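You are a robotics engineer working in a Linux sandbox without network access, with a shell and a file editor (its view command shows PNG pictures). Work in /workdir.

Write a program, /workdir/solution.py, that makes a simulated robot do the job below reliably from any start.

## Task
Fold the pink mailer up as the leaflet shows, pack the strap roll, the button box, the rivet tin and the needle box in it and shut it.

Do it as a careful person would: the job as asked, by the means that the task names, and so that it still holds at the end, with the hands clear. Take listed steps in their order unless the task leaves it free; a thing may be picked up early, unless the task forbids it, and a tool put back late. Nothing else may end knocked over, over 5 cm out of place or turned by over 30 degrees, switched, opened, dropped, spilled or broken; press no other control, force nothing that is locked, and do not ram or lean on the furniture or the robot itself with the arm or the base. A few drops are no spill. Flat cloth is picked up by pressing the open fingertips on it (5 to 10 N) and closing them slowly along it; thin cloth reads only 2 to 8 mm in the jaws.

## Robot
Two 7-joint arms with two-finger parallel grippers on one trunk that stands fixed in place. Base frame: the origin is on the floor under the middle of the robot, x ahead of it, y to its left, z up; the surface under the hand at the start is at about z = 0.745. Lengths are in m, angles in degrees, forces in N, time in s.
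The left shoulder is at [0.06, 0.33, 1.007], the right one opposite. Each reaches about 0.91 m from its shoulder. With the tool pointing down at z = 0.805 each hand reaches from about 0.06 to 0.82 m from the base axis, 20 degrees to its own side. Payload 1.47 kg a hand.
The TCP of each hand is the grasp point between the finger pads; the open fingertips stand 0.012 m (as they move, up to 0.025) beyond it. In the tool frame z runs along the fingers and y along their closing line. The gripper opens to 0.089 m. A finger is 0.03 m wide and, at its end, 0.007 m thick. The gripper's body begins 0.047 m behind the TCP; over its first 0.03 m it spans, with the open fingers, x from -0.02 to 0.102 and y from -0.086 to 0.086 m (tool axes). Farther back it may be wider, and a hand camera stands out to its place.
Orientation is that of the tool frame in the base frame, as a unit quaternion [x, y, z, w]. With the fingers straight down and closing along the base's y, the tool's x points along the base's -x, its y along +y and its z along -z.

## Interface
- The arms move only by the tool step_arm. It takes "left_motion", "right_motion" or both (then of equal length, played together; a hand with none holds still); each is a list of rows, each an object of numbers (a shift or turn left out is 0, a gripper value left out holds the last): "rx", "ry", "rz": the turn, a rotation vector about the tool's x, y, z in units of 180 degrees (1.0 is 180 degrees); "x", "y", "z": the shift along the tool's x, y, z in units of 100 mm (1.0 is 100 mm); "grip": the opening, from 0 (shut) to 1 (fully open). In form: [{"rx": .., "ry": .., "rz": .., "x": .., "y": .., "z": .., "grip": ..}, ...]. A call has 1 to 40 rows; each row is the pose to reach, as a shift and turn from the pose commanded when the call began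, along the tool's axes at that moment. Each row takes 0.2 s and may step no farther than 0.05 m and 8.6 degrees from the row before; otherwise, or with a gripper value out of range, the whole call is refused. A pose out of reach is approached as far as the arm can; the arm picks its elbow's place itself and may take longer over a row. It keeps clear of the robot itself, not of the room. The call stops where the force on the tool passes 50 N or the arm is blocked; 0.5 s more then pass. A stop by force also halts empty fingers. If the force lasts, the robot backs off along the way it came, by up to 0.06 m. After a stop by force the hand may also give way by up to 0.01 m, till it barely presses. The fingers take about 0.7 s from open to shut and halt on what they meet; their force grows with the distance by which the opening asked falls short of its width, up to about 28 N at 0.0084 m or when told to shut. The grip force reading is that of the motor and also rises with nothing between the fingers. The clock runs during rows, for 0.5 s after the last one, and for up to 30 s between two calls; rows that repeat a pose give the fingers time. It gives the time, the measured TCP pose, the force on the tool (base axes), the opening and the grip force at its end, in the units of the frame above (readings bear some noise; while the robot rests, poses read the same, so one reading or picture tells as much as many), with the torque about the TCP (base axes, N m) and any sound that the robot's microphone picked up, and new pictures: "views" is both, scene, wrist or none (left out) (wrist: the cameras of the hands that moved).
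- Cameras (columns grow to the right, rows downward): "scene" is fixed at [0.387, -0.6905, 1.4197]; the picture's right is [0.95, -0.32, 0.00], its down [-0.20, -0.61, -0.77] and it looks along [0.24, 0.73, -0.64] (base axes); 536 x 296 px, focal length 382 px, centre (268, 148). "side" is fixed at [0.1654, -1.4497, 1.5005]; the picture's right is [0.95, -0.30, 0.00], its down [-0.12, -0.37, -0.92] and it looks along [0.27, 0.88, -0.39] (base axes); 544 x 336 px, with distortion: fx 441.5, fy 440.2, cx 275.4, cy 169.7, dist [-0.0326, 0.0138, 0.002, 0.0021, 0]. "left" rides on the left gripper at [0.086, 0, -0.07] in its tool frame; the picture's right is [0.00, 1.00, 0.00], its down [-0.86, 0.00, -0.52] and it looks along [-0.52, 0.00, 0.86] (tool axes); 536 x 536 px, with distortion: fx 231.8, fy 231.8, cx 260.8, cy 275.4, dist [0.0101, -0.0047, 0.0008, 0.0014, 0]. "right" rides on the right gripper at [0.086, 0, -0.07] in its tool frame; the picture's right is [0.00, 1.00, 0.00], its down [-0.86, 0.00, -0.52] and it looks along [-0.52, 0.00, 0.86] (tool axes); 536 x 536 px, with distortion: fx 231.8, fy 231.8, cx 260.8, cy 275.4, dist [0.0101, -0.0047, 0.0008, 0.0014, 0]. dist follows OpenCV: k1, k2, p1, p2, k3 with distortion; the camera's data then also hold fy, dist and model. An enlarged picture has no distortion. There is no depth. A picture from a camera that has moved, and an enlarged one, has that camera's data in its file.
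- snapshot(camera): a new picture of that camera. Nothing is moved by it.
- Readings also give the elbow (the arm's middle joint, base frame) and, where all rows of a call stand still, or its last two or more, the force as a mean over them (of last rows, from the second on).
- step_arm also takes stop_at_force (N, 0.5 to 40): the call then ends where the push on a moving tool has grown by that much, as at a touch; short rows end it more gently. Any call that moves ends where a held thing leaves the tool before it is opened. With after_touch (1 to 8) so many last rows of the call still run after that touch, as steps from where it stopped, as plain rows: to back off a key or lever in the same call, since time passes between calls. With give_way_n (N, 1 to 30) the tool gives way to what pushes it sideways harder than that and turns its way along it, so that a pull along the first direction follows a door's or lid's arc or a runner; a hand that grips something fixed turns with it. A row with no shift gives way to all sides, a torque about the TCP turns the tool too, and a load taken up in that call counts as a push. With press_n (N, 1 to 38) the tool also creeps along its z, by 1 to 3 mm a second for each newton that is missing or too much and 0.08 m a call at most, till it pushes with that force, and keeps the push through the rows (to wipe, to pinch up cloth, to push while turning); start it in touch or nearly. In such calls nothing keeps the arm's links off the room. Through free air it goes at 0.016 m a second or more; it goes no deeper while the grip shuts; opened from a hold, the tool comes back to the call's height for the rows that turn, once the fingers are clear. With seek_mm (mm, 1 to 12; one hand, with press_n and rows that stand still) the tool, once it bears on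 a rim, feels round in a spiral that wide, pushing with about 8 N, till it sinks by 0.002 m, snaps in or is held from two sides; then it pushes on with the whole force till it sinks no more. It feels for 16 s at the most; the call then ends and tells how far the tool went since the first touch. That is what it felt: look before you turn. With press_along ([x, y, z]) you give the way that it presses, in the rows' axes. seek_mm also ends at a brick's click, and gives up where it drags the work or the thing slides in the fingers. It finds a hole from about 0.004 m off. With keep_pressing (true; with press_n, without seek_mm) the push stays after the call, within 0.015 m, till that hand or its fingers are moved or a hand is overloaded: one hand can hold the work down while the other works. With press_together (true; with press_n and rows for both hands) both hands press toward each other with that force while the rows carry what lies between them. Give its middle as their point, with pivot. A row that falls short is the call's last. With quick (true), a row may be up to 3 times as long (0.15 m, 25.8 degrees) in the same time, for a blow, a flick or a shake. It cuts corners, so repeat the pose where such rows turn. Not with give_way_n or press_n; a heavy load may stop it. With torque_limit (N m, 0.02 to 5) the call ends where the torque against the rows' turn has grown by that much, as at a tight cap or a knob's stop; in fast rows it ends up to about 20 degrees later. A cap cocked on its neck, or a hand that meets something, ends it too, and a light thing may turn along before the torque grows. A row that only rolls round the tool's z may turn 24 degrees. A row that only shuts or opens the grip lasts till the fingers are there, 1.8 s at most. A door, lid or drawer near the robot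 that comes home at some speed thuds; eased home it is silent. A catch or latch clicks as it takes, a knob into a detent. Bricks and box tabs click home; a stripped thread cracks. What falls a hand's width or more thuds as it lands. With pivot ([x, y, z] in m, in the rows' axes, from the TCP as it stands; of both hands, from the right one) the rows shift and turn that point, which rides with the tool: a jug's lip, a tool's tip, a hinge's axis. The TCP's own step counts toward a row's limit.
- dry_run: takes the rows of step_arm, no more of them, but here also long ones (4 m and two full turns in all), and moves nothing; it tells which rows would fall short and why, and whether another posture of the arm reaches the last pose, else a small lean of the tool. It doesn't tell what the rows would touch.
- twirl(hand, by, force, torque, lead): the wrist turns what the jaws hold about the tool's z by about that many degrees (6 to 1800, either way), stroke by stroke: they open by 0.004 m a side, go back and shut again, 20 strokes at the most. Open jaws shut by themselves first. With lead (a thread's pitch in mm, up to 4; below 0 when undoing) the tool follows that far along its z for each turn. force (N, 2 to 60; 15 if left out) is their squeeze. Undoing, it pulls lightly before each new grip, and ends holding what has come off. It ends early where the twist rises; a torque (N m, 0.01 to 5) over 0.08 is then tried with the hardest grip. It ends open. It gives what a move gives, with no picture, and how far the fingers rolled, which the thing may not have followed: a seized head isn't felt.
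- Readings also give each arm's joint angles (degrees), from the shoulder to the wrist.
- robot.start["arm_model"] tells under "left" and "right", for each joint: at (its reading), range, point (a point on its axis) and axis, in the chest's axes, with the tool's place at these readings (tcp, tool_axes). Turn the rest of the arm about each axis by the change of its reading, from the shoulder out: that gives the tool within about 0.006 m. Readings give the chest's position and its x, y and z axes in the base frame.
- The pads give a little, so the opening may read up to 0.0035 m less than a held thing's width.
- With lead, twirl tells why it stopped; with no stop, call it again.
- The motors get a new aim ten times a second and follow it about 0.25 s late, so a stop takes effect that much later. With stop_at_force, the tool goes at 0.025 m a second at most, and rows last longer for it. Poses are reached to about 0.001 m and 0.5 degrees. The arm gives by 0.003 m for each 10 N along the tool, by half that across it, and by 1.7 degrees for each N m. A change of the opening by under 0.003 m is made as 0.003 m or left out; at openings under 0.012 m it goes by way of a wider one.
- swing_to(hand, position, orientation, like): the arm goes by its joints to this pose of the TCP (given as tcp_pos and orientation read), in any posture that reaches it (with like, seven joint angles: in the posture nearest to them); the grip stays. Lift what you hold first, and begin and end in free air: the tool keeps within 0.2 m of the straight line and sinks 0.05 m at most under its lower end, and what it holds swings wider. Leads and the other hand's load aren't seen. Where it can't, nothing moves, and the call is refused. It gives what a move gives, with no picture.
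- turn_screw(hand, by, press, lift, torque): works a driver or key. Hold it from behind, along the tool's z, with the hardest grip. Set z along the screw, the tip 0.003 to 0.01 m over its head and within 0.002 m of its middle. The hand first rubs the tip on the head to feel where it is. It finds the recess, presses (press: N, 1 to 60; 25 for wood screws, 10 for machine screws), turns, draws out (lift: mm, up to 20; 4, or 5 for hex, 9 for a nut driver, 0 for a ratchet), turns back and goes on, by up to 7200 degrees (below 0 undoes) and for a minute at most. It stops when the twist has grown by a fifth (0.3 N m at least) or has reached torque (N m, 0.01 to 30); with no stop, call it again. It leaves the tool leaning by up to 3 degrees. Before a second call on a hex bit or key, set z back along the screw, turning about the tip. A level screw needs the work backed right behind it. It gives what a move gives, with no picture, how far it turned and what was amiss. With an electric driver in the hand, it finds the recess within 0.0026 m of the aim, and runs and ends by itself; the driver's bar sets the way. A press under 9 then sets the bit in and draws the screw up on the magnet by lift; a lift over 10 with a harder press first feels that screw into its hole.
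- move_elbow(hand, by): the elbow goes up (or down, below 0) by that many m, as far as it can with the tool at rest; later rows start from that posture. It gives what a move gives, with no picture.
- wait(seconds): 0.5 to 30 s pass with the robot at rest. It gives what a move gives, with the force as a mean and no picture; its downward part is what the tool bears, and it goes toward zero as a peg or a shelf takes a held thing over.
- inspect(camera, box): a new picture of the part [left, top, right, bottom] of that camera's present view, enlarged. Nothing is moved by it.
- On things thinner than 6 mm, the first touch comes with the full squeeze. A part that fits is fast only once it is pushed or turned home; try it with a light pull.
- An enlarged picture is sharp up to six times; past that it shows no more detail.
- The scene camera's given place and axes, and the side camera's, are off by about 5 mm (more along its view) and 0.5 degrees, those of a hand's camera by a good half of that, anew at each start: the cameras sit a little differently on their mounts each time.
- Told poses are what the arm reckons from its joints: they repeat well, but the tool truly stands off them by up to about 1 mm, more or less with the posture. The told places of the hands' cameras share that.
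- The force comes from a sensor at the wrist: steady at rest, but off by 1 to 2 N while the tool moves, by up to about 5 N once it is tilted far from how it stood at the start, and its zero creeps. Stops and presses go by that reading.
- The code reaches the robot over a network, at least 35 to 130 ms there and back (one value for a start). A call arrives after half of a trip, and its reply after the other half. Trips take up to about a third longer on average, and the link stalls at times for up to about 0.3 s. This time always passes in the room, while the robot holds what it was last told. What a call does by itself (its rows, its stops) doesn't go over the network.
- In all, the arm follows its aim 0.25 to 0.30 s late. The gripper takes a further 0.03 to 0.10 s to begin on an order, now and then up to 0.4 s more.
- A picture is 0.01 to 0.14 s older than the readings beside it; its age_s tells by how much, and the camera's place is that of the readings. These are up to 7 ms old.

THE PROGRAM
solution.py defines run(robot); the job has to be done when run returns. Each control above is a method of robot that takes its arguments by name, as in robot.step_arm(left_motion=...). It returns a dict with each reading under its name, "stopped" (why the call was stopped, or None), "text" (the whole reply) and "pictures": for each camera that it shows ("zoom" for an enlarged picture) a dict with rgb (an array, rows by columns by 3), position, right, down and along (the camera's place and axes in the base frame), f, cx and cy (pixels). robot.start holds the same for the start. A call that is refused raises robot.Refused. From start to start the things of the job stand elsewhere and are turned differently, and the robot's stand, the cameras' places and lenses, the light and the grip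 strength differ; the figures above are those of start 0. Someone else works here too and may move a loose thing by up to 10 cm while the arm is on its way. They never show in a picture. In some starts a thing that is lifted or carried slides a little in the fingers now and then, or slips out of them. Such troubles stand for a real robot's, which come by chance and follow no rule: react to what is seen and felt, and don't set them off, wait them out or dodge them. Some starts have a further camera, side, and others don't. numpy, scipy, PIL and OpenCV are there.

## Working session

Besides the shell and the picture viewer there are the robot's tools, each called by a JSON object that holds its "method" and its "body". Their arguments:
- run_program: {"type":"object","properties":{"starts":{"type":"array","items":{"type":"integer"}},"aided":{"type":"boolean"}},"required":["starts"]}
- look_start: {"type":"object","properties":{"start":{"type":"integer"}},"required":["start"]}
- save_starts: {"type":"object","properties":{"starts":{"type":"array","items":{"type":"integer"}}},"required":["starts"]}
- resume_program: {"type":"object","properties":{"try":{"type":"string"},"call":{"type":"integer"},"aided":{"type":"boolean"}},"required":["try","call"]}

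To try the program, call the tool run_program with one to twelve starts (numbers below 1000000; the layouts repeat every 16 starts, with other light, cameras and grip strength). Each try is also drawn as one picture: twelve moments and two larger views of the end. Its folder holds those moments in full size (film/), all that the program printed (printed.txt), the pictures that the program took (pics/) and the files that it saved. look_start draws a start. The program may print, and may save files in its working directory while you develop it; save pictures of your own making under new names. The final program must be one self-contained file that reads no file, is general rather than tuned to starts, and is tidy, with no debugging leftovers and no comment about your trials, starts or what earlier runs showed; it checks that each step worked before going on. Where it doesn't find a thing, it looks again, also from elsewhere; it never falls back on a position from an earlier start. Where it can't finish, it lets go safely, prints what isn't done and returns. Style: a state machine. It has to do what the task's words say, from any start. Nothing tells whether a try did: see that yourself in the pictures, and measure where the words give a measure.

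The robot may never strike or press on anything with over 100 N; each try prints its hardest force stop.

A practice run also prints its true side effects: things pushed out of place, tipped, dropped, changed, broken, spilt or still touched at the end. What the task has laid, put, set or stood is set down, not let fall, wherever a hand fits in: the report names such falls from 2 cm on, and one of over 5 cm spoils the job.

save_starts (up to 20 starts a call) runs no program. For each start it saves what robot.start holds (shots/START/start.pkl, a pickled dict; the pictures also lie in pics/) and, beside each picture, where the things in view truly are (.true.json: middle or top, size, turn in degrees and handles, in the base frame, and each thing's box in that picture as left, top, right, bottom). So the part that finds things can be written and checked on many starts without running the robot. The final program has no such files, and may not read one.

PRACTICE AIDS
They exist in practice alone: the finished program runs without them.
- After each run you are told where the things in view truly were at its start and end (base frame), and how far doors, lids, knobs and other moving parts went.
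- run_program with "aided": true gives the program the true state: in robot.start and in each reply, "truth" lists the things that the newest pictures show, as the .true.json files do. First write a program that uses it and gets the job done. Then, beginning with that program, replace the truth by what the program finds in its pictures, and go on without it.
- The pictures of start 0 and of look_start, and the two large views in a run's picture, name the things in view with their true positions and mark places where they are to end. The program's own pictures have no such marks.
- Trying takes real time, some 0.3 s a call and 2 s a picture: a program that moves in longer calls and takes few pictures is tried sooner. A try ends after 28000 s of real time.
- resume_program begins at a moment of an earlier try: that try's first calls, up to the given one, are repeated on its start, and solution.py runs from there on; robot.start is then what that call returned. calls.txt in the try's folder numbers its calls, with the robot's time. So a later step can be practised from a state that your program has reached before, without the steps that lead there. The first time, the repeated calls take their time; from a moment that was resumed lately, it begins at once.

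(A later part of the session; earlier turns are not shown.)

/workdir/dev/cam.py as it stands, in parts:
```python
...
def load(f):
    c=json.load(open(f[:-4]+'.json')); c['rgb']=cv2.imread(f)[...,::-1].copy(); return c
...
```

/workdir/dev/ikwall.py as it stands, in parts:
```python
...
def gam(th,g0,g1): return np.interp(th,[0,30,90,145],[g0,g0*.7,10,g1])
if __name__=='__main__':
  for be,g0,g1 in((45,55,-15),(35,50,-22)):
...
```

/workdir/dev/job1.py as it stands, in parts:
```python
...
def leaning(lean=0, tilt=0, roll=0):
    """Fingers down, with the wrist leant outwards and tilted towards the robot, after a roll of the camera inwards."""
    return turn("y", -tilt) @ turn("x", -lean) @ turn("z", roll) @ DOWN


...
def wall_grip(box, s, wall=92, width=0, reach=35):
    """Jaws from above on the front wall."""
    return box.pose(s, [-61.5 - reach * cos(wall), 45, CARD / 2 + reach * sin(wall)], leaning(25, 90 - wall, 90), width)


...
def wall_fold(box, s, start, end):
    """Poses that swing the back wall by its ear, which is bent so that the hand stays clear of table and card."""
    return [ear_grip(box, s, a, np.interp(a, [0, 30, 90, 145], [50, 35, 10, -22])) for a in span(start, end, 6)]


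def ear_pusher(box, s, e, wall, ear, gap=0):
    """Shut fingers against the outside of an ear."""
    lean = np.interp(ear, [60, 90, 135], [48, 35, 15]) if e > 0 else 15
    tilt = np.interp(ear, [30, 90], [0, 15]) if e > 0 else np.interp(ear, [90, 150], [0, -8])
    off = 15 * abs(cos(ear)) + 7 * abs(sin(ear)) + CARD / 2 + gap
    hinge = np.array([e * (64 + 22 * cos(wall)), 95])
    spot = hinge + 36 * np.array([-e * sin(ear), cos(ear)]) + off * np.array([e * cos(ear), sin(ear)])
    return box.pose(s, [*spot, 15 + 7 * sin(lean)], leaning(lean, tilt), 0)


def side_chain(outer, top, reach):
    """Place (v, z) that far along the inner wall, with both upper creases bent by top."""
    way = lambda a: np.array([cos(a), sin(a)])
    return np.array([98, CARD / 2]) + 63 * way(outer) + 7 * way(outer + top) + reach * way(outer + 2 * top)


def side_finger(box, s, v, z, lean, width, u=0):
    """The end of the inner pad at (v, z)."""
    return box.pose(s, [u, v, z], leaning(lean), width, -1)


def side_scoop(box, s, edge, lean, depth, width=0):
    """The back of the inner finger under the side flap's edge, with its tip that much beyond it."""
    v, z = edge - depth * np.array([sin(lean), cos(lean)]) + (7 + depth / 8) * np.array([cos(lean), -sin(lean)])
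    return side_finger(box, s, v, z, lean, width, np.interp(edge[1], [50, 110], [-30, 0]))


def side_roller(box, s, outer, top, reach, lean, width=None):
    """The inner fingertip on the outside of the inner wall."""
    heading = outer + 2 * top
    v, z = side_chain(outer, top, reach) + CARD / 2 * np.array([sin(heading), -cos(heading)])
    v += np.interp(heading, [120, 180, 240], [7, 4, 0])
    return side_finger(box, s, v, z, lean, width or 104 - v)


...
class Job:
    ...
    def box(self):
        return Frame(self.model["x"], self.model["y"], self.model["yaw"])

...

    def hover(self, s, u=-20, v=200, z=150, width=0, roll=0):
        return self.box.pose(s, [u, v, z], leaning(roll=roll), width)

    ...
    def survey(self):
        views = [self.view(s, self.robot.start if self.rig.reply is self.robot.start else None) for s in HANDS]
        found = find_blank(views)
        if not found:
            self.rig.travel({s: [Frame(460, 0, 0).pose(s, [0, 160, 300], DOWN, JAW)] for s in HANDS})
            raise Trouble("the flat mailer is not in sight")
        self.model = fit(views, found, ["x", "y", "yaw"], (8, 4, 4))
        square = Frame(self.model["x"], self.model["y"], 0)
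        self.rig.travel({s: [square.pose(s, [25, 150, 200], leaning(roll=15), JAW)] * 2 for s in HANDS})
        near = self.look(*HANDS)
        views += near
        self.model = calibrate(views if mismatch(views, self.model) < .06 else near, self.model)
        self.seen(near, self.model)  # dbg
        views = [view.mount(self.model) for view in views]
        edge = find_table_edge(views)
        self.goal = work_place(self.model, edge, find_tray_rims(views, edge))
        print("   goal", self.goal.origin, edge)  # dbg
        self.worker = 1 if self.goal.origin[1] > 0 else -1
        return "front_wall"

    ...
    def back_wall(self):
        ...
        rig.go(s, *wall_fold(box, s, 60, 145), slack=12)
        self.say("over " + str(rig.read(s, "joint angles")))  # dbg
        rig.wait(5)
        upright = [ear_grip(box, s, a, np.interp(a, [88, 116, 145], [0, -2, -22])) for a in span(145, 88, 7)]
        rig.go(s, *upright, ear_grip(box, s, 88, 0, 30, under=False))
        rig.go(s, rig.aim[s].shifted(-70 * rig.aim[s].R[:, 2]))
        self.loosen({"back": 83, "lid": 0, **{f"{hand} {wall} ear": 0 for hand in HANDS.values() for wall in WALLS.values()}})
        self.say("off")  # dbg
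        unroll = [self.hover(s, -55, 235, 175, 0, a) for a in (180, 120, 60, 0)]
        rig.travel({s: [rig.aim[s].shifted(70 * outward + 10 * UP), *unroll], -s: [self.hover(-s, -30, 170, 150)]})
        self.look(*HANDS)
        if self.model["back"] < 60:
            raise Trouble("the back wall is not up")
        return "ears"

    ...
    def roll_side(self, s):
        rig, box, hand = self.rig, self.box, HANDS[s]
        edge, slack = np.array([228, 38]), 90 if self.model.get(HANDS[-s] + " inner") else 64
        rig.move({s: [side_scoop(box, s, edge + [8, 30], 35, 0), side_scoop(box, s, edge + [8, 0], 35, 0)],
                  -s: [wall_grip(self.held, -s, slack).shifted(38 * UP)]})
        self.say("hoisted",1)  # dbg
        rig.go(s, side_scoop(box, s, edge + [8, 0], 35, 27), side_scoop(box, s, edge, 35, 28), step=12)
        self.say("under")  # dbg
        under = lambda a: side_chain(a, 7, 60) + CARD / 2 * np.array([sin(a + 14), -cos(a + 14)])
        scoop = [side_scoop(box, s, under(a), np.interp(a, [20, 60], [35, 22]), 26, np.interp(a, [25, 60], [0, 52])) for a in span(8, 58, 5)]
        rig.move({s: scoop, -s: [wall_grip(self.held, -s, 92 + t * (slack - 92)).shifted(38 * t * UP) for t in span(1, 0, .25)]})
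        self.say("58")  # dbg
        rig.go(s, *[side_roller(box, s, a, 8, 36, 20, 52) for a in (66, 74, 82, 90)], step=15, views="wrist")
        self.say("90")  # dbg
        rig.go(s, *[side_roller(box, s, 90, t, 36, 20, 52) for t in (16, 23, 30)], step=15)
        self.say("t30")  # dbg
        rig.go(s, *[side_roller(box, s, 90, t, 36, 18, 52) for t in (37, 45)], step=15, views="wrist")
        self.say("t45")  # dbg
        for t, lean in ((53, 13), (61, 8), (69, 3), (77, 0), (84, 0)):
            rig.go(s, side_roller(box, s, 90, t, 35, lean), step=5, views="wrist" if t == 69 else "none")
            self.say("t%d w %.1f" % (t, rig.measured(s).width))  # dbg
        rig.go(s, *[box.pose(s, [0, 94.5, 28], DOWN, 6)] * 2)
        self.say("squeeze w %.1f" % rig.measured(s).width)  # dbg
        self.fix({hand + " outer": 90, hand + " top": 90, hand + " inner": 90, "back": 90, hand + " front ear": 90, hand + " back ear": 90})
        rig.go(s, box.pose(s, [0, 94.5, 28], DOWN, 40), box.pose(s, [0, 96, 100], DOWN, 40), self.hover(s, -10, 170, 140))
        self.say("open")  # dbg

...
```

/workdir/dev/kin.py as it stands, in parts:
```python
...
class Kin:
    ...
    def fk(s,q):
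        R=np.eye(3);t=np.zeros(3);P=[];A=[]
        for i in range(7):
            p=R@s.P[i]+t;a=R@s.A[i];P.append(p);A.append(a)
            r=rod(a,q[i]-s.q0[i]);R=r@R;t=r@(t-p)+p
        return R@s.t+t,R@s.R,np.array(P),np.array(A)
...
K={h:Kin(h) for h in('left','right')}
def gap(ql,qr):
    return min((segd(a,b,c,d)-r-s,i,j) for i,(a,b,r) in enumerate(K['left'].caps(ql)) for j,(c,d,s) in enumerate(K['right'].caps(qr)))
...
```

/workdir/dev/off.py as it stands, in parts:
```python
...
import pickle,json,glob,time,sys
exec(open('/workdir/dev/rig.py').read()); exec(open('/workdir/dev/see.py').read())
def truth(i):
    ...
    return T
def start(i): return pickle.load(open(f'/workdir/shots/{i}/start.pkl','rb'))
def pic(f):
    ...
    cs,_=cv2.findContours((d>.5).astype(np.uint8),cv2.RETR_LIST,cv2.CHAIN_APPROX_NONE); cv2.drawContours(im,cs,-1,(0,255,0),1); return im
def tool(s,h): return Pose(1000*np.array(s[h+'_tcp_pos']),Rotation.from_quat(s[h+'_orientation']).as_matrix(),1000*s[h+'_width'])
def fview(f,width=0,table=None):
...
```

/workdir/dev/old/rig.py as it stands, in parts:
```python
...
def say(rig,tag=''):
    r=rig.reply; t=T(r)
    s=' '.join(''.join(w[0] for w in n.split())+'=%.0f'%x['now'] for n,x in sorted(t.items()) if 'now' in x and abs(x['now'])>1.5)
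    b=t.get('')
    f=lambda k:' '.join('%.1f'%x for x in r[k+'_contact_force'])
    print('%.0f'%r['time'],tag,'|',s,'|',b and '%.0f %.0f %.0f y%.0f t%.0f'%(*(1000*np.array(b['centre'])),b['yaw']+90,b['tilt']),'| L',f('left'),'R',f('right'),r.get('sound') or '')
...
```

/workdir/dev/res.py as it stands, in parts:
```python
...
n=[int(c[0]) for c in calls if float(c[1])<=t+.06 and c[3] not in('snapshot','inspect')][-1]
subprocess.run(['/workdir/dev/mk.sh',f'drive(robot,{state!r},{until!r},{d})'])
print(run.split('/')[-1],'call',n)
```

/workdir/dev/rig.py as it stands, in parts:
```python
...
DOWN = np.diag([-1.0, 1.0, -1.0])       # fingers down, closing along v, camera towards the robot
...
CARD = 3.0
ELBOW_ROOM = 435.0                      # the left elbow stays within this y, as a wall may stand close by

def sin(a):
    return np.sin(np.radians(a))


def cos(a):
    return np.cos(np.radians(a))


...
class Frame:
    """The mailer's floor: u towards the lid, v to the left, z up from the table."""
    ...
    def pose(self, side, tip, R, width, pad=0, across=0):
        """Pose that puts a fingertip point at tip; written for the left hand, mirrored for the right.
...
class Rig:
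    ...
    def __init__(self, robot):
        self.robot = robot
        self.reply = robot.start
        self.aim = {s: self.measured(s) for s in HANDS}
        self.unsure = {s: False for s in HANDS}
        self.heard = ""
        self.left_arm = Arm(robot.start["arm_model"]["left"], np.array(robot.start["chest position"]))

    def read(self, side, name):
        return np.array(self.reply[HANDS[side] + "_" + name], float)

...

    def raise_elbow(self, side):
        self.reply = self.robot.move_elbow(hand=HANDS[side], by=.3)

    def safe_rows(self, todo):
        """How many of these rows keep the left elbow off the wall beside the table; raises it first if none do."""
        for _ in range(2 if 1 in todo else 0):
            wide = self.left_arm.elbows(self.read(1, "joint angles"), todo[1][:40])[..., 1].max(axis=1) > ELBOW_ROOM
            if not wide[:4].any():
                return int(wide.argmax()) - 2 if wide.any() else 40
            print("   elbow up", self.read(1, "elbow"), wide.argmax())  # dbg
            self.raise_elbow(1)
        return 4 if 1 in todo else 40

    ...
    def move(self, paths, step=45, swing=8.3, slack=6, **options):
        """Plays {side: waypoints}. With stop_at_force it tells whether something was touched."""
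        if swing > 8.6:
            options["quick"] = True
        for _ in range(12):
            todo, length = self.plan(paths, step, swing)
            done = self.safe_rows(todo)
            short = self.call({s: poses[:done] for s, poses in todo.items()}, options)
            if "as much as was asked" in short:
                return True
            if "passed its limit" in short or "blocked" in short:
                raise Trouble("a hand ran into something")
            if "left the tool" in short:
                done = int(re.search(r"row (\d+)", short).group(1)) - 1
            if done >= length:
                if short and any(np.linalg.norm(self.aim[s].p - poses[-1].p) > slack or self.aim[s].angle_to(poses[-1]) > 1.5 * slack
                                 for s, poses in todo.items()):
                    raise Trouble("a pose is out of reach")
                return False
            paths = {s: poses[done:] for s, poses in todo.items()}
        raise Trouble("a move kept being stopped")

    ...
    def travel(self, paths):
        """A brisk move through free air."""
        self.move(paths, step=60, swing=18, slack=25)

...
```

{"method": "run_program", "body": {"starts": [3], "aided": true}}

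```text
start 3: the program ran to its end; ended at 138 s after 81 calls; force stops 0; side effects: order box front is still touched; picture: runs/039_start3/film.png
truly, at the start (base frame, m): pink mailer middle [0.449, -0.065, 0.746], turned -57.0 degrees; strap roll middle [0.55, 0.288, 0.76], turned -72.0 degrees; pink mailer inside top [0.453, -0.063, 0.748], turned -57.0 degrees; button box middle [0.463, 0.264, 0.759], turned -77.0 degrees; rivet tin middle [0.552, -0.401, 0.759], turned -74.0 degrees; needle box middle [0.464, -0.421, 0.758], turned -80.0 degrees; pink mailer left back ear middle [0.461, 0.088, 0.746], turned to 0.0 degrees (shut 90.0, open 0.0); pink mailer left inner wall middle [0.342, 0.103, 0.746], turned to 0.0 degrees (shut 90.0, open 0.0); pink mailer left wall top middle [0.361, 0.074, 0.746], turned to 0.0 degrees (shut 90.0, open 0.0); pink mailer left lid wing middle [0.546, 0.128, 0.746], turned to 0.0 degrees (shut 90.0, open 0.0); pink mailer left outer wall middle [0.38, 0.045, 0.746], turned to 0.0 degrees (shut 90.0, open 0.0); trim tray middle [0.507, 0.276, 0.75], turned -74.0 degrees; pink mailer back wall middle [0.528, -0.015, 0.746], turned to -0.0 degrees (shut 90.0, open 0.0); pink mailer lid middle [0.605, 0.034, 0.746], turned to -0.0 degrees (shut 90.0, open 0.0); pink mailer left front ear middle [0.306, -0.011, 0.746], turned to -0.0 degrees (shut 90.0, open 0.0); pink mailer right front ear middle [0.438, -0.217, 0.746], turned to -0.0 degrees (shut 90.0, open 0.0)
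truly, at the end (base frame, m): pink mailer middle [0.441, -0.079, 0.747], turned -87.0 degrees; strap roll middle [0.55, 0.288, 0.76], turned -72.0 degrees; pink mailer inside top [0.445, -0.079, 0.748], turned -87.0 degrees; button box middle [0.463, 0.264, 0.759], turned -77.0 degrees; rivet tin middle [0.552, -0.401, 0.759], turned -74.0 degrees; needle box middle [0.464, -0.421, 0.758], turned -80.0 degrees; pink mailer right front ear middle [0.413, -0.176, 0.777], turned to 90.4 degrees (shut 90.0, open 0.0); pink mailer front wall middle [0.381, -0.082, 0.778], turned to 91.3 degrees (shut 90.0, open 0.0); pink mailer left inner wall middle [0.432, 0.12, 0.747], turned to -0.0 degrees (shut 90.0, open 0.0); pink mailer left wall top middle [0.433, 0.085, 0.747], turned to 0.1 degrees (shut 90.0, open 0.0); pink mailer left back ear middle [0.509, 0.046, 0.774], turned to -5.0 degrees (shut 90.0, open 0.0); pink mailer left outer wall middle [0.435, 0.05, 0.747], turned to 0.1 degrees (shut 90.0, open 0.0); pink mailer right outer wall middle [0.448, -0.209, 0.747], turned to 0.3 degrees (shut 90.0, open 0.0); pink mailer right back ear middle [0.491, -0.171, 0.784], turned to 91.9 degrees (shut 90.0, open 0.0); pink mailer left lid wing middle [0.537, 0.036, 0.864], turned to 0.1 degrees (shut 90.0, open 0.0); pink mailer left front ear middle [0.404, 0.013, 0.777], turned to 91.6 degrees (shut 90.0, open 0.0)
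truly, parts that move: pink mailer left back ear turns from 90 (shut) to 0 (open) degrees: 0 at the start, -5 to 0.2 on the way, -5 at the end; pink mailer left inner wall turns from 90 (shut) to 0 (open) degrees: 0 at the start, 0 to 0 on the way, -0 at the end; pink mailer left wall top turns from 90 (shut) to 0 (open) degrees: 0 at the start, 0 to 0.2 on the way, 0.1 at the end; pink mailer left lid wing turns from 90 (shut) to 0 (open) degrees: 0 at the start, 0 to 0.1 on the way, 0.1 at the end; pink mailer left outer wall turns from 90 (shut) to 0 (open) degrees: 0 at the start, 0 to 0.2 on the way, 0.1 at the end; pink mailer back wall turns from 90 (shut) to 0 (open) degrees: -0 at the start, -0 to 143.8 on the way, 70.9 at the end; pink mailer lid turns from 90 (shut) to 0 (open) degrees: -0 at the start, -0 to -0 on the way, 0 at the end; pink mailer left front ear turns from 90 (shut) to 0 (open) degrees: -0 at the start, -0 to 168.4 on the way, 91.6 at the end
 y0 t6 | L 0.8 0.5 -0.3 R 1.1 -0.2 0.1 
56 fork | f=92 rbe=49 | 441 -79 747 y0 t0 | L 0.8 -0.1 4.2 R 1.0 -0.6 -0.4 
57 pinch 3.3 | f=92 rbe=50 | 440 -79 746 y0 t0 | L 0.2 2.5 5.9 R 0.3 1.2 2.5 
60 60 [ 105.2  -61.7 -109.7  129.2  -14.7   37.4  -53.1] | f=92 rbe=22 | 441 -79 746 y0 t0 | L 0.3 2.9 7.3 R -0.8 0.4 5.0 
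   elbow up [0.1441 0.3639 1.2911] 0
   elbow up [0.1289 0.3499 1.296 ] 1
   elbow up [0.0499 0.482  1.2631] 0
   elbow up [0.0201 0.416  1.2892] 0
73 over [  88.3  -77.5 -113.4  145.8  -57.3   17.7 -120. ] | b=142 f=75 rbe=-22 | 445 -79 747 y0 t1 | L -0.1 0.1 0.2 R 0.8 0.5 8.7 
82 off | b=81 rbe=2 | 440 -81 747 y2 t0 | L 0.1 0.2 0.2 R -0.6 0.0 1.0 
87 SEEN 441.5 -81.4 y2.1 b=80 f=74 lbe=-3 lfe=-0 l=-1 rbe=3 rfe=-1 mis 0.00 | lbe=-5 | 440 -81 747 y2 t0 | L -0.3 0.1 0.2 R 0.1 -0.4 0.3 
== ears 87.0
90 SEEN 439.9 -81.2 y2.3 b=80 f=75 lbe=-6 lfe=-0 l=-5 rbe=4 rfe=0 mis 0.00 | f=75 rbe=2 | 440 -81 747 y2 t0 | L 0.2 0.4 0.4 R -0.2 0.0 -0.4 
94 pinch 2.7 | b=80 f=75 lbe=-5 rbe=2 | 440 -81 747 y2 t0 | L 0.6 0.1 3.1 R 0.7 -0.2 0.1 
95 SEEN 440.6 -82.3 y2.2 b=77 f=91 lbe=-5 lfe=-0 l=-12 rbe=4 rfe=0 mis 0.00 | b=78 f=92 lbe=-5 rbe=2 | 440 -81 747 y2 t0 | L 1.2 -0.7 3.6 R 0.8 -0.3 -0.1 
100 ear over | b=76 f=92 rbe=2 rfe=167 | 439 -81 747 y2 t0 | L -0.3 1.3 4.3 R 0.8 0.1 0.1 
110 ear over | b=68 f=92 rbe=165 rfe=90 | 440 -81 747 y2 t0 | L 0.2 1.5 4.8 R -0.7 0.3 0.9 
116 SEEN 440.0 -81.2 y2.1 b=69 f=92 lbe=-5 lfe=-0 l=-17 rbe=93 rfe=91 mis 0.00 | b=68 f=92 lbe=-5 rbe=92 rfe=90 | 440 -81 746 y2 t0 | L 0.6 -0.8 2.5 R 0.6 0.1 0.4 
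121 SEEN 440.6 -81.3 y2.4 b=67 f=77 lbe=-3 lfe=-0 l=-16 rbe=92 rfe=91 mis 0.00 | f=76 lbe=-5 rbe=92 rfe=90 | 440 -81 746 y2 t0 | L -0.1 0.0 0.4 R -0.4 0.4 0.7 
125 pinch 2.7 | b=69 f=77 rbe=92 rfe=90 | 441 -80 747 y2 t0 | L -0.2 -0.2 0.2 R -0.2 1.0 0.4 
126 SEEN 443.5 -80.9 y3.0 b=68 f=91 lbe=-1 lfe=0 l=-16 rbe=96 rfe=91 mis 0.00 | b=70 f=92 rbe=92 rfe=90 | 441 -81 747 y3 t0 | L -0.3 -0.4 -0.2 R -0.1 0.2 1.4 
132 ear over | b=71 f=92 lbe=-5 lfe=168 rbe=92 rfe=90 | 441 -80 747 y3 t0 | L 0.8 0.1 0.3 R -0.3 -0.2 0.3 
   SHORT stopped in row 4 (left hand): the arm was blocked (forearm on something outside); the commanded pose is now the measured one [array([ -67.,   40.,   80.,  146.,    4.,   18., -175.]), array([107., -28., -92., 154.,  -9.,  22., -70.])] [array([ 0.9, -2.7,  1. ]), array([ 0.2, -0.9, -0.1])]
TROUBLE a hand ran into something
137  | f=91 lbe=-5 lfe=92 rbe=92 rfe=90 | 441 -80 747 y3 t0 | L 0.9 -2.7 1.0 R 0.2 -0.9 -0.1
```

```bash
cd /workdir; cat > dev/fake.py <<'E'
# offline kinematic run of the job: python3 dev/fake.py [start...] ; env V=1 verbose, X= goal x
import sys,os,pickle,json,glob; sys.path.insert(0,'/workdir/dev')
from kin import K,gap,np,Rot
import cv2
src=''.join(open(f).read() for f in ['/workdir/dev/rig.py']+sorted(glob.glob('/workdir/dev/see*.py'))+sorted(glob.glob('/workdir/dev/job?.py')))
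G={}; exec(compile('\n'.join(l for l in src.split('\n') if not l.rstrip().endswith('# dbg')),'sol','exec'),G)
WALL=[.777,.647,.689,.58,.662,.698,.532,.641,.614,.668,.675,.594,.727,.608,.749,.661]
def jac(k,q):
    t,r,P,A=k.fk(q); return t,r,P,np.vstack([np.cross(A,t-P).T,A.T])
def follow(k,q,p,R,n=3):
    for share in [1/i for i in range(n,0,-1)]+[1]:
        t,r,P,J=jac(k,q); e=share*np.r_[p-t,cv2.Rodrigues(R@r.T)[0].ravel()]; W=np.ones(7)
        for _ in range(3):
            Jw=J*W; dq=W*(Jw.T@np.linalg.solve(Jw@Jw.T+1e-4*np.eye(6),e)); over=((q+dq<k.lim[:,0])|(q+dq>k.lim[:,1]))&(W>0)
            if not over.any(): break
            W[over]=0
        q=np.clip(q+dq,*k.lim.T)
    t,r,P,A=k.fk(q); return q,max(1000*np.linalg.norm(p-t),np.degrees(np.linalg.norm(cv2.Rodrigues(R@r.T)[0])))
class Fake:
    Refused=Exception
    def __init__(s,i):
        st=pickle.load(open(f'/workdir/shots/{i}/start.pkl','rb')); s.q={h:np.radians(st[h+'_joint angles']) for h in K}
        s.cmd={h:K[h].fk(s.q[h])[:2] for h in K}; s.w={h:.0888 for h in K}; s.t=0; s.log=[]; s.tag=''
        s.start={**s.reply(),'arm_model':st['arm_model'],'chest position':st['chest position']}
    def reply(s,stopped=None):
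        r=dict(stopped=stopped,text='',time=s.t)
        for h in K:
            p,R=s.cmd[h]; r.update({h+'_tcp_pos':p,h+'_orientation':Rot.from_matrix(R).as_quat(),h+'_width':max(s.w[h],.003),h+'_contact_force':np.zeros(3),h+'_joint angles':np.degrees(s.q[h]),h+'_elbow':K[h].fk(s.q[h])[2][3]})
        return r
    def note(s,h,err,jump):
        q=np.degrees(s.q[h]); f=sys._getframe(); names=[]
        while f: names.append(f.f_code.co_name+':%d'%f.f_lineno) if f.f_code.co_filename=='sol' else 0; f=f.f_back
        names=[n for n in names if n.split(':')[0] not in('call','move','go','travel','press','safe_rows','raise_elbow')]
        s.log.append(dict(h=h,q=q,err=err,jump=jump,ey=K[h].fk(s.q[h])[2][2:4,1].max(),ez=K[h].fk(s.q[h])[2][2:6,2].min(),gap=gap(s.q['left'],s.q['right'])[0],where='<'.join(names[:2]),lim=np.degrees(np.minimum(s.q[h]-K[h].lim[:,0],K[h].lim[:,1]-s.q[h])).min()))
    def step_arm(s,left_motion=None,right_motion=None,stop_at_force=None,quick=False,**kw):
        rows={h:m for h,m in(('left',left_motion),('right',right_motion)) if m}; base=dict(s.cmd); n=len(next(iter(rows.values()))); assert 0<n<=40
        for i in range(n):
            for h,m in rows.items():
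                r=m[i]; p0,R0=base[h]; p=p0+R0@np.array([r['x'],r['y'],r['z']])*.1; R=R0@Rot.from_rotvec(np.pi*np.array([r['rx'],r['ry'],r['rz']])).as_matrix()
                assert np.linalg.norm(p-s.cmd[h][0])<.05*(3 if quick else 1) and np.degrees(Rot.from_matrix(R.T@s.cmd[h][1]).magnitude())<8.6*(3 if quick else 1)
                q0=s.q[h]; s.q[h],err=follow(K[h],q0,p,R); s.cmd[h]=(p,R); s.w[h]=r['grip']*.0888; s.note(h,err,np.degrees(abs(s.q[h]-q0).max()))
        s.t+=.2*n+.6
        return s.reply('as much as was asked' if stop_at_force else None)
    def wait(s,seconds): s.t+=seconds; return s.reply()
    def move_elbow(s,hand,by):
        k=K[hand]; z0=k.fk(s.q[hand])[2][3,2]
        for _ in range(200):
            t,r,P,J=jac(k,s.q[hand]); n=np.linalg.svd(J)[2][-1]; best=None
            for d in(.03,-.03):
                q,err=follow(k,np.clip(s.q[hand]+d*n,*k.lim.T),*s.cmd[hand],1); z=k.fk(q)[2][3,2]
                if err<.5 and (z-P[3,2])*np.sign(by)>2e-5 and abs(z-z0)<abs(by): best=q
            if best is None: break
            s.q[hand]=best
        s.t+=1.3; s.elbows=getattr(s,'elbows',0)+1; s.note(hand,0,0); return s.reply()
BLANK=[(556,65),(422,30),(436,52),(449,-65),(556,-31),(588,14),(579,-148),(524,-24),(445,-45),(522,32),(395,12),(476,-126),(487,47),(485,-81),(564,84),(553,30)]
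def run(i,until='done'):
    rob=Fake(i); job=G['Job'](rob); Frame=G['Frame']
    T=json.load(open(f'/workdir/shots/{i}/pics/000_scene.true.json')); T={t['name']:t for t in (T if isinstance(T,list) else T['things'])}; job.T=T
    yaw=(T['pink mailer']['yaw']+90+90)%180-90; job.model=dict(x=BLANK[i][0],y=BLANK[i][1],yaw=yaw)
    def look(*a):
        if job.model.get('front')==15: job.model['front']=23
        if job.model.get('back')==83: job.model['back']=76
        return []
    job.look=look; job.rig.force=lambda s: job.box.R@([5.5,0,27] if s==job.worker else [-11,0,0])
    exec(open('/workdir/dev/fakehooks.py').read(),dict(G,job=job,rob=rob,T=T))
    square=Frame(*BLANK[i],0); job.rig.travel({s:[square.pose(s,[25,150,200],G['leaning'](roll=15),88.8)]*2 for s in(1,-1)})
    job.goal=Frame(float(os.environ.get('X',440)),BLANK[i][1]*.88,0); job.worker=1 if BLANK[i][1]>0 else -1
    if 'W' in os.environ: job.worker=int(os.environ['W'])
    state='front_wall'
    while state not in(until,'done') and hasattr(job,state): state=getattr(job,state)()
    return rob
if __name__=='__main__':
    for i in map(int,sys.argv[1:]):
        rob=run(i,os.environ.get('U','done')); L=rob.log; bad={}
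        for e in L:
            for name,flag,val in(('wall',e['h']=='left' and e['ey']>WALL[i]-.09,1000*(e['ey']+.06-WALL[i])),('err',e['err']>2,e['err']),('lim',e['lim']<3,-e['lim']),('gap',e['gap']<.005,-1000*e['gap']),('jump',e['jump']>32,e['jump']),('low',e['ez']<.85,850-1000*e['ez'])):
                key=(e['where'],e['h'][0],name)
                if flag and (key not in bad or val>bad[key][0]): bad[key]=(val,e['q'].round().astype(int).tolist())
        print(i,'t=%.0f'%rob.t,'elbows',getattr(rob,'elbows',0),'maxy %.3f'%max(e['ey'] for e in L if e['h']=='left'),{n:sum(k[2]==n for k in bad) for n in('wall','err','lim','gap','jump','low')})
        if os.environ.get('V'):
            for k,v in bad.items():
                if k[2] in os.environ['V'] or os.environ['V']=='1': print('    ',*k,'%.0f'%v[0],v[1])
E
echo > dev/fakehooks.py; time V=1 python3 dev/fake.py 3; nproc
```

```text
3 t=185 elbows 16 maxy 0.565 {'wall': 5, 'err': 3, 'lim': 10, 'gap': 3, 'jump': 3, 'low': 0}
     front_wall:696 r err 22 [113, -9, -93, 116, -11, 59, -135]
     front_wall:696 r jump 32 [145, -25, -121, 102, -24, 66, -121]
     front_wall:700 l gap -4 [56, 18, 1, 117, -5, 45, 3]
     front_wall:700 r lim -2 [173, -31, -141, 118, -11, 38, 4]
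     press_floor:636<front_wall:705 r lim -1 [174, -33, -143, 118, -12, 37, 4]
     lift_edge:735<front_wall:707 l gap -1 [54, 22, 0, 117, -5, 41, 1]
     front_wall:716 l gap 0 [54, 24, 0, 118, -6, 39, 1]
     front_wall:719 r lim -2 [173, -31, -142, 118, -11, 38, 4]
     turn_ear:785<ears:798 r lim -2 [104, -70, -107, 121, -27, 45, -173]
     turn_ear:788<ears:798 l lim -0 [-59, 60, 67, 125, -11, 28, -175]
     turn_ear:788<ears:798 l err 7 [-138, -5, 174, 146, 34, 23, -175]
     turn_ear:791<ears:798 l lim -0 [-18, 26, 50, 144, 16, -6, -175]
     turn_ear:791<ears:798 l err 10 [-140, -9, 174, 142, 32, 25, -174]
     turn_ear:785<ears:798 l jump 85 [-70, 29, 86, 147, 5, 23, -170]
     turn_ear:785<ears:798 l wall 45 [-75, 56, 77, 144, -16, 24, -170]
     turn_ear:785<ears:798 l lim -3 [-59, 62, 68, 125, -15, 29, -172]
     turn_ear:788<ears:798 l wall 27 [-59, 60, 67, 125, -11, 28, -175]
     roll_side:808<sides:826 l lim -0 [-84, 39, 81, 154, -10, 23, -175]
     roll_side:808<sides:826 l jump 44 [-100, 17, 115, 148, 8, 35, -172]
     roll_side:808<sides:826 l wall -5 [-84, 39, 81, 154, -10, 23, -175]
     roll_side:810<sides:826 l wall -6 [-84, 39, 81, 154, -9, 22, -175]
     roll_side:810<sides:826 l lim -0 [-84, 39, 81, 154, -9, 22, -175]
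     roll_side:813<sides:826 l wall -13 [-72, 39, 73, 153, -9, 16, -175]
     roll_side:813<sides:826 l lim -0 [-72, 39, 73, 153, -9, 16, -175]
2
real	0m3.217s
user	0m3.303s
sys	0m0.072s
```

```bash
cd /workdir; export OMP_NUM_THREADS=1 OPENBLAS_NUM_THREADS=1; for x in 440 480 520 550; do (echo X=$x; X=$x python3 dev/fake.py 0 3 6 10 11 14 2>&1 | tail -8) > /tmp/f$x.txt & done; wait; cat /tmp/f440.txt /tmp/f480.txt /tmp/f520.txt /tmp/f550.txt
```

```text
X=440
0 t=198 elbows 25 maxy 0.599 {'wall': 0, 'err': 5, 'lim': 17, 'gap': 8, 'jump': 7, 'low': 0}
3 t=185 elbows 16 maxy 0.565 {'wall': 5, 'err': 3, 'lim': 10, 'gap': 3, 'jump': 3, 'low': 0}
6 t=174 elbows 9 maxy 0.529 {'wall': 5, 'err': 2, 'lim': 8, 'gap': 0, 'jump': 2, 'low': 0}
10 t=201 elbows 28 maxy 0.582 {'wall': 0, 'err': 3, 'lim': 15, 'gap': 2, 'jump': 9, 'low': 0}
11 t=182 elbows 14 maxy 0.533 {'wall': 2, 'err': 2, 'lim': 14, 'gap': 2, 'jump': 4, 'low': 0}
14 t=209 elbows 32 maxy 0.604 {'wall': 0, 'err': 1, 'lim': 21, 'gap': 0, 'jump': 6, 'low': 0}
X=480
0 t=198 elbows 26 maxy 0.595 {'wall': 0, 'err': 5, 'lim': 17, 'gap': 8, 'jump': 8, 'low': 0}
3 t=187 elbows 17 maxy 0.557 {'wall': 5, 'err': 5, 'lim': 25, 'gap': 3, 'jump': 2, 'low': 0}
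6 t=174 elbows 9 maxy 0.521 {'wall': 5, 'err': 0, 'lim': 6, 'gap': 0, 'jump': 1, 'low': 0}
10 t=203 elbows 29 maxy 0.579 {'wall': 0, 'err': 3, 'lim': 13, 'gap': 2, 'jump': 8, 'low': 0}
11 t=176 elbows 10 maxy 0.531 {'wall': 2, 'err': 0, 'lim': 12, 'gap': 2, 'jump': 3, 'low': 0}
14 t=208 elbows 32 maxy 0.600 {'wall': 0, 'err': 1, 'lim': 17, 'gap': 0, 'jump': 5, 'low': 0}
X=520
0 t=171 elbows 8 maxy 0.466 {'wall': 0, 'err': 26, 'lim': 9, 'gap': 11, 'jump': 21, 'low': 0}
3 t=187 elbows 17 maxy 0.554 {'wall': 5, 'err': 26, 'lim': 30, 'gap': 3, 'jump': 3, 'low': 0}
6 t=172 elbows 8 maxy 0.510 {'wall': 5, 'err': 29, 'lim': 30, 'gap': 0, 'jump': 6, 'low': 0}
10 t=227 elbows 46 maxy 0.479 {'wall': 0, 'err': 27, 'lim': 17, 'gap': 12, 'jump': 16, 'low': 2}
11 t=174 elbows 9 maxy 0.524 {'wall': 1, 'err': 28, 'lim': 21, 'gap': 2, 'jump': 10, 'low': 0}
14 t=177 elbows 12 maxy 0.612 {'wall': 0, 'err': 26, 'lim': 15, 'gap': 1, 'jump': 17, 'low': 3}
X=550
0 t=208 elbows 33 maxy 0.589 {'wall': 0, 'err': 8, 'lim': 20, 'gap': 8, 'jump': 8, 'low': 0}
3 t=184 elbows 15 maxy 0.544 {'wall': 5, 'err': 6, 'lim': 11, 'gap': 3, 'jump': 6, 'low': 0}
6 t=172 elbows 8 maxy 0.505 {'wall': 5, 'err': 29, 'lim': 19, 'gap': 0, 'jump': 16, 'low': 0}
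10 t=203 elbows 28 maxy 0.572 {'wall': 0, 'err': 6, 'lim': 16, 'gap': 2, 'jump': 8, 'low': 0}
11 t=176 elbows 10 maxy 0.518 {'wall': 1, 'err': 29, 'lim': 27, 'gap': 2, 'jump': 8, 'low': 0}
14 t=199 elbows 26 maxy 0.453 {'wall': 0, 'err': 29, 'lim': 31, 'gap': 0, 'jump': 17, 'low': 0}
```

```bash
cd /workdir; cat > /tmp/nat.py <<'E'
import sys; sys.path.insert(0,'/workdir/dev')
from fake import *
globals().update({k:v for k,v in G.items() if not k.startswith('__')})
k=K['left']
def natural(pose,sw=0):
    """planar posture (J3=sw)"""
    p=pose.p/1000; w=p-.24*pose.R[:,2]; az=np.degrees(np.arctan2(w[1]-.33,w[0]-.06)); best=None
    for j5,j7 in((0,-120),(0,0),(0,120),(70,-120),(-70,0),(70,0),(-70,120),(-70,-120),(70,120)):
        q=np.radians([-az,10,sw,125,j5,45,j7])
        for it in range(40):
            t,r,P,J=jac(k,q); e=np.r_[p-t,.3*cv2.Rodrigues(pose.R@r.T)[0].ravel()]; J[3:]*=.3; J[:,2]=0
            dq=J.T@np.linalg.solve(J@J.T+1e-5*np.eye(6),e); q=q+dq*min(1,.3/abs(dq).max())
            if np.linalg.norm(e)<1e-4: break
        d=(np.degrees(q)+180)%360-180
        if np.linalg.norm(e)<1e-3 and abs(d[0])<100 and 0<d[3]<180 and (best is None or abs(d[4])<abs(best[4])): best=d
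    return best
def table(P,places=[(x,y) for x in (440,500) for y in(-130,0,75)]):
    print(' '*14+''.join('%-26s'%(pl,) for pl in places))
    for name,f in P.items():
        row=[natural(f(Frame(x,y,0))) for x,y in places]
        print('%-14s'%name+''.join('%-26s'%('-' if d is None else ' '.join('%d'%d[i] for i in(0,1,3,4,5,6))) for d in row))
if __name__=='__main__':
    P={'grip%d'%a:(lambda b,a=a:wall_grip(b,1,a)) for a in(55,92,132)}
    P.update({'eargrip%d'%a:(lambda b,a=a:wall_fold(b,1,a-1,a)[-1]) for a in(1,60,100,145)})
    P.update({'push%d %d'%(e,a):(lambda b,a=a,e=e:ear_pusher(b,1,e,80,a)) for e in(-1,1) for a in(0,90,168)})
    P['scoop']=lambda b:side_scoop(b,1,np.array([228,38]),35,27); P['roll']=lambda b:side_roller(b,1,90,30,36,20,52); P['sq']=lambda b:b.pose(1,[0,94,28],DOWN,6)
    table(P)
E
python3 /tmp/nat.py
```

```text
              (440, -130)               (440, 0)                  (440, 75)                 (500, -130)               (500, 0)                  (500, 75)                 
grip55        68 23 147 34 -34 -65      49 16 169 9 -47 -57       29 14 177 -8 -54 -61      58 26 142 24 -31 -65      38 9 141 178 12 122       19 16 168 -17 -46 -61     
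grip92        49 17 129 50 22 -85       36 4 145 54 26 -102       24 0 151 51 30 -110       43 23 120 45 27 -85       30 12 134 48 30 -101      20 7 140 47 33 -109       
grip132       32 41 94 45 73 -73        19 33 108 38 74 -83       11 30 113 33 76 -88       28 51 77 42 80 -70        17 42 93 36 80 -80        10 39 97 31 82 -85        
eargrip1      17 56 70 42 85 -11        6 50 79 36 88 -21         0 49 79 31 91 -25         15 80 27 42 101 0         5 66 51 36 99 -14         -1 65 51 32 102 -19       
eargrip60     22 26 120 79 45 -97       5 22 126 68 54 -102       -5 22 125 61 59 -105      19 34 108 73 48 -91       4 30 113 65 56 -97        -5 30 112 58 61 -100      
eargrip100    9 44 119 -80 -52 7        3 19 135 87 53 -162       -8 20 134 76 58 -162      20 30 118 96 45 -153      3 27 123 83 54 -156       -7 27 123 74 59 -157      
eargrip145    28 20 134 120 37 138      8 14 142 102 46 138       -4 14 143 89 51 138       25 26 123 112 37 145      -6 44 119 -88 -52 -48     -4 21 132 86 51 143       
push-1 0      46 9 143 32 18 -163       31 -2 157 37 21 176       18 -7 161 35 24 165       40 15 133 29 23 -166      25 6 146 33 24 175        14 2 150 33 27 165        
push-1 90     43 17 131 28 23 -161      30 6 145 34 23 179        19 2 150 34 25 168        38 24 120 25 28 -163      25 14 134 30 27 179       15 11 138 30 29 169       
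push-1 168    44 22 121 29 34 -158      32 11 137 31 33 -173      22 6 143 30 34 177        39 29 110 26 39 -159      27 19 126 28 38 -173      19 15 131 27 38 177       
push1 0       21 30 117 79 44 135       5 26 123 69 52 129        -5 26 122 61 57 127       18 37 104 72 47 141       4 34 109 64 54 135        -4 34 109 58 59 132       
push1 90      20 32 123 -84 -27 -74     22 13 140 91 26 112       9 10 143 82 32 109        34 27 118 86 20 129       18 20 129 82 28 119       7 18 132 76 33 115        
push1 168     43 26 124 6 8 -144        35 16 138 39 5 174        28 11 143 53 7 154        39 32 113 9 13 -151       30 22 128 32 10 177       23 18 132 43 11 160       
scoop         23 10 144 74 33 135       0 7 148 59 41 128         -12 8 145 50 46 125       19 18 133 67 35 140       0 15 136 56 43 132        -11 16 134 48 48 129      
roll          39 12 126 30 31 -165      25 1 139 33 34 178        15 -2 143 32 38 169       35 20 114 28 36 -166      21 10 127 30 38 177       12 7 131 30 40 169        
sq            43 24 114 0 40 -136       31 12 133 0 34 -148       22 6 140 0 32 -157        39 31 103 0 45 -140       28 20 121 0 38 -151       20 15 128 0 36 -159       
```

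```bash
cd /workdir; python3 - <<'E'
import json,numpy as np
for i in range(16):
    T={}
    for c in('scene','left','right','side'):
        try: d=json.load(open(f'shots/{i}/pics/000_{c}.true.json'))
        except: continue
        for t in (d if isinstance(d,list) else d['things']): T[t['name']]=t
    if i==0: print([n for n in T if 'mailer' not in n]); print(T.get('leaflet') or [t for n,t in T.items() if 'leaf' in n])
    f=lambda n:'%d,%d/%d'%(*(1000*np.array(T[n]['centre'][:2])),T[n]['yaw']+90) if n in T else '-'
    print(i,f('pink mailer'),f('trim tray'),f('notions tray'),[f(n) for n in T if 'leaf' in n])
E
```

```text
['strap roll', 'button box', 'rivet tin', 'needle box']
[]
0 556,65/0 - - []
1 422,30/5 - 461,-335/20 []
2 436,52/-17 497,388/5 - []
3 449,-65/33 507,276/16 - []
4 556,-31/5 - 615,-383/22 []
5 588,14/-2 - 590,-337/-11 []
6 579,-148/-9 598,190/-7 - []
7 524,-24/10 560,315/-9 - []
8 445,-45/-14 - 518,-348/10 []
9 522,32/-29 - - []
10 395,12/-7 - 450,-316/-5 []
11 476,-126/-21 - - []
12 487,47/14 - 507,-277/13 []
13 485,-81/19 552,277/-12 - []
14 564,84/23 595,405/5 - []
15 553,30/8 - - []
```

```bash
cd /workdir; python3 - <<'E'
import json,numpy as np
def bp(d,px,z=.745):
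    r=np.array(d['right'])*(px[0]-d['cx'])/d['f']+np.array(d['down'])*(px[1]-d['cy'])/d['f']+np.array(d['along']); p=np.array(d['position']); return (p+r*(z-p[2])/r[2]).round(3)[:2]
s=536/400
for i,pts in {3:[(1440-1200,102),(1473-1200,126)],10:[(1097-800,563-440),(1090-800,618-440)],0:[(258,67),(314,125)],1:[(646-400,87),(687-400,127)],8:[(268,524-440),(310,585-440)]}.items():
    d=json.load(open(f'shots/{i}/pics/000_scene.json')); print(i,[bp(d,(a*s,b*s)) for a,b in pts])
E
grep -h "goal" runs/02*/printed.txt | sort | uniq | head
```

```text
3 [array([ 0.816, -0.013]), array([ 0.878, -0.295])]
10 [array([0.825, 0.151]), array([ 0.824, -0.135])]
0 [array([0.986, 0.278]), array([ 0.993, -0.128])]
1 [array([0.787, 0.156]), array([ 0.845, -0.188])]
8 [array([0.883, 0.156]), array([ 0.857, -0.242])]
   goal [ 471.         -126.24563465  745.        ] 399.0 [np.float64(0.0), np.float64(0.2), np.float64(-0.1), np.float64(-0.5), np.float64(-0.8), np.float64(-3.7), np.float64(-0.8), np.float64(0.0), np.float64(0.2), np.float64(-0.0), np.float64(0.4), np.float64(2.7), np.float64(2.0), np.float64(-0.6)]
   goal [ 471.         -129.63032612  745.        ] 399.0
   goal [440.          14.48527988 745.        ] 249.0
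   goal [440.          14.63242021 745.        ] 249.0
   goal [440.          14.87583498 745.        ] 249.0
   goal [440.          20.06457597 745.        ] 348.0 [np.float64(-0.1), np.float64(0.1), np.float64(0.1), np.float64(-0.3), np.float64(0.4), np.float64(-1.8), np.float64(-0.6), np.float64(-0.1), np.float64(0.0), np.float64(0.2), np.float64(0.4), np.float64(3.2), np.float64(-1.8), np.float64(-0.5)]
   goal [440.          23.39042845 745.        ] 249.0 [np.float64(0.4), np.float64(-0.3), np.float64(0.3), np.float64(1.5), np.float64(0.5), np.float64(-1.1), np.float64(-0.0), np.float64(-0.0), np.float64(0.1), np.float64(0.4), np.float64(3.9), np.float64(-1.8), np.float64(0.2), np.float64(-0.2)]
   goal [440.         -79.85544401 745.        ] 300.0
   goal [440.         -80.39932342 745.        ] 300.0
   goal [440.         -80.49056846 745.        ] 300.0 [np.float64(0.1), np.float64(-0.4), np.float64(0.1), np.float64(0.6), np.float64(-2.1), np.float64(-2.5), np.float64(-0.2), np.float64(-0.5), np.float64(-0.3), np.float64(0.0), np.float64(1.5), np.float64(0.3), np.float64(0.0), np.float64(-0.4)]
```

```bash
cd /workdir; python3 - <<'E'
s=open('dev/job1.py').read()
old=s[s.index("def ear_pusher"):s.index("def side_chain")]
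new='''def ear_pusher(box, s, e, wall, ear, gap=0):
    """Shut fingers against the outside of an ear."""
    lean, roll = (np.interp(ear, [50, 90, 130], ends) for ends in ([45, 28, 4], [72, 55, 12])) if e > 0 else (10, 24)
    tilt = np.interp(ear, [30, 90], [0, 15]) if e > 0 else np.interp(ear, [90, 150], [0, -8])
    off = 15 * abs(cos(ear - roll * e)) + 7 * abs(sin(ear - roll * e)) + CARD / 2 + gap
    hinge = np.array([e * (64 + 22 * cos(wall)), 95])
    spot = hinge + 36 * np.array([-e * sin(ear), cos(ear)]) + off * np.array([e * cos(ear), sin(ear)])
    return box.pose(s, [*spot, 15 + 15 * sin(lean) * sin(roll)], leaning(lean, tilt, roll), 0)


'''
s=s.replace(old,new)
s=s.replace('''    """The end of the inner pad at (v, z)."""
    return box.pose(s, [u, v, z], leaning(lean), width, -1)''','''    """The inner pad's end, with its nearest corner at (v, z); the hand rolls as it leans, to spare the wrist."""
    roll = 1.3 * lean
    return box.pose(s, [u, v + 15 * sin(roll) * cos(lean), z - 15 * sin(roll) * sin(lean)], leaning(lean, 0, roll), width, -1)''')
s=s.replace("edge + [8, 30], 35, 0)","edge + [8, 30], 24, 0)").replace("edge + [8, 0], 35, 0)","edge + [8, 0], 24, 0)").replace("edge + [8, 0], 35, 27)","edge + [8, 0], 24, 22)").replace("edge, 35, 28)","edge, 24, 23)").replace("[20, 60], [35, 22]","[20, 60], [24, 20]")
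s=s.replace("def hover(self, s, u=-20, v=200, z=150, width=0, roll=0):","def hover(self, s, u=-20, v=200, z=150, width=0, roll=20):")
s=s.replace("for a in (180, 120, 60, 0)]","for a in (180, 120, 60, 20)]")
open('dev/job1.py','w').write(s)
s=open('dev/rig.py').read()
s=s.replace('''        """A brisk move through free air."""
''','''        """A brisk move through free air, with the elbows up."""
        for s in paths:
            self.tidy(s)
''')
s=s.replace('''    def safe_rows''','''    def tidy(self, side):
        """Raises an elbow that has sagged to either side."""
        shoulder = self.shoulder * [1, side, 1]
        way = (self.aim[side].p - 260 * self.aim[side].R[:, 2] - shoulder)[:2]
        if abs(np.linalg.det([way / np.linalg.norm(way), (1000 * self.read(side, "elbow") - shoulder)[:2]])) > 35:
            self.raise_elbow(side)

    def safe_rows''')
s=s.replace('''robot.start["chest position"]))
''','''robot.start["chest position"]))
        self.shoulder = self.left_arm.points[0]
''')
s=s.replace("ELBOW_ROOM = 435.0 ","ELBOW_ROOM = 999.0 ")
open('dev/rig.py','w').write(s)
E
export OMP_NUM_THREADS=1 OPENBLAS_NUM_THREADS=1; for x in 465 500; do (echo X=$x; X=$x python3 dev/fake.py 0 1 3 6 10 11 14 2>&1 | tail -8) > /tmp/f$x.txt & done; wait; cat /tmp/f465.txt /tmp/f500.txt;  X=490 V=1 python3 dev/fake.py 14 6
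```

```text
X=465
0 t=171 elbows 6 maxy 0.570 {'wall': 0, 'err': 1, 'lim': 13, 'gap': 4, 'jump': 4, 'low': 0}
1 t=170 elbows 5 maxy 0.567 {'wall': 2, 'err': 2, 'lim': 11, 'gap': 0, 'jump': 6, 'low': 0}
3 t=170 elbows 5 maxy 0.457 {'wall': 0, 'err': 4, 'lim': 24, 'gap': 8, 'jump': 2, 'low': 0}
6 t=168 elbows 3 maxy 0.352 {'wall': 0, 'err': 1, 'lim': 7, 'gap': 3, 'jump': 2, 'low': 0}
10 t=172 elbows 7 maxy 0.565 {'wall': 0, 'err': 7, 'lim': 24, 'gap': 0, 'jump': 6, 'low': 0}
11 t=167 elbows 3 maxy 0.370 {'wall': 0, 'err': 0, 'lim': 12, 'gap': 0, 'jump': 1, 'low': 0}
14 t=171 elbows 5 maxy 0.571 {'wall': 0, 'err': 1, 'lim': 13, 'gap': 0, 'jump': 3, 'low': 0}
X=500
0 t=170 elbows 5 maxy 0.563 {'wall': 0, 'err': 1, 'lim': 8, 'gap': 4, 'jump': 3, 'low': 0}
1 t=167 elbows 3 maxy 0.559 {'wall': 2, 'err': 1, 'lim': 11, 'gap': 0, 'jump': 4, 'low': 0}
3 t=169 elbows 4 maxy 0.400 {'wall': 0, 'err': 0, 'lim': 8, 'gap': 8, 'jump': 1, 'low': 0}
6 t=167 elbows 3 maxy 0.343 {'wall': 0, 'err': 0, 'lim': 5, 'gap': 3, 'jump': 1, 'low': 0}
10 t=170 elbows 5 maxy 0.555 {'wall': 0, 'err': 2, 'lim': 24, 'gap': 0, 'jump': 4, 'low': 0}
11 t=167 elbows 3 maxy 0.354 {'wall': 0, 'err': 0, 'lim': 6, 'gap': 0, 'jump': 1, 'low': 0}
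14 t=172 elbows 6 maxy 0.566 {'wall': 0, 'err': 1, 'lim': 9, 'gap': 0, 'jump': 2, 'low': 0}
14 t=171 elbows 5 maxy 0.567 {'wall': 0, 'err': 2, 'lim': 8, 'gap': 0, 'jump': 3, 'low': 0}
     tidy:179 l lim -2 [8, -20, -1, 131, 0, 69, -173]
     back_wall:768 r err 46 [98, 10, -41, 136, 97, -2, -134]
     back_wall:768 r jump 77 [98, 10, -41, 136, 97, -2, -134]
     back_wall:776 r jump 35 [104, -12, -68, 142, 12, 25, -76]
     back_wall:777 l lim -0 [-58, 39, 55, 131, 53, 32, -175]
     turn_ear:799<ears:809 l lim -0 [-16, 17, 33, 139, 54, 13, -175]
     turn_ear:802<ears:809 l lim -0 [-32, 18, 41, 138, 55, 18, -175]
     roll_side:819<sides:837 r lim -1 [13, 8, 0, 140, 45, 34, -174]
     roll_side:821<sides:837 r lim -0 [1, 12, 13, 140, 45, 30, -175]
     roll_side:824<sides:837 r lim -2 [2, 13, 14, 139, 45, 29, -173]
     roll_side:819<sides:837 l err 13 [-8, 1, 4, 136, 24, 47, -173]
     roll_side:819<sides:837 l lim -2 [-8, 1, 4, 136, 24, 47, -173]
     roll_side:819<sides:837 l jump 69 [-78, 13, 68, 138, 17, 43, -172]
6 t=167 elbows 3 maxy 0.345 {'wall': 0, 'err': 1, 'lim': 6, 'gap': 3, 'jump': 1, 'low': 0}
     front_wall:711 r gap -4 [26, 35, -13, 104, 28, 41, 3]
     lift_edge:746<front_wall:718 l gap 2 [49, 39, -5, 90, 2, 48, -55]
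     front_wall:727 l gap 3 [49, 41, -5, 90, 2, 47, -55]
     back_wall:777 r lim -1 [-44, 31, 31, 126, 59, 50, -174]
     turn_ear:799<ears:809 r lim -0 [-37, 18, 44, 141, 44, 14, -175]
     turn_ear:802<ears:809 r lim -0 [-41, 19, 45, 139, 50, 19, -175]
     roll_side:819<sides:837 r lim -0 [100, -16, -117, 134, 12, 46, -175]
     roll_side:819<sides:837 r err 20 [108, -7, -121, 136, 14, 48, -174]
     roll_side:819<sides:837 r jump 111 [108, -7, -121, 136, 14, 48, -174]
     roll_side:821<sides:837 r lim -2 [104, -22, -122, 137, 7, 39, -173]
     roll_side:825<sides:837 r lim -2 [101, -6, -106, 136, 20, 46, -173]
```

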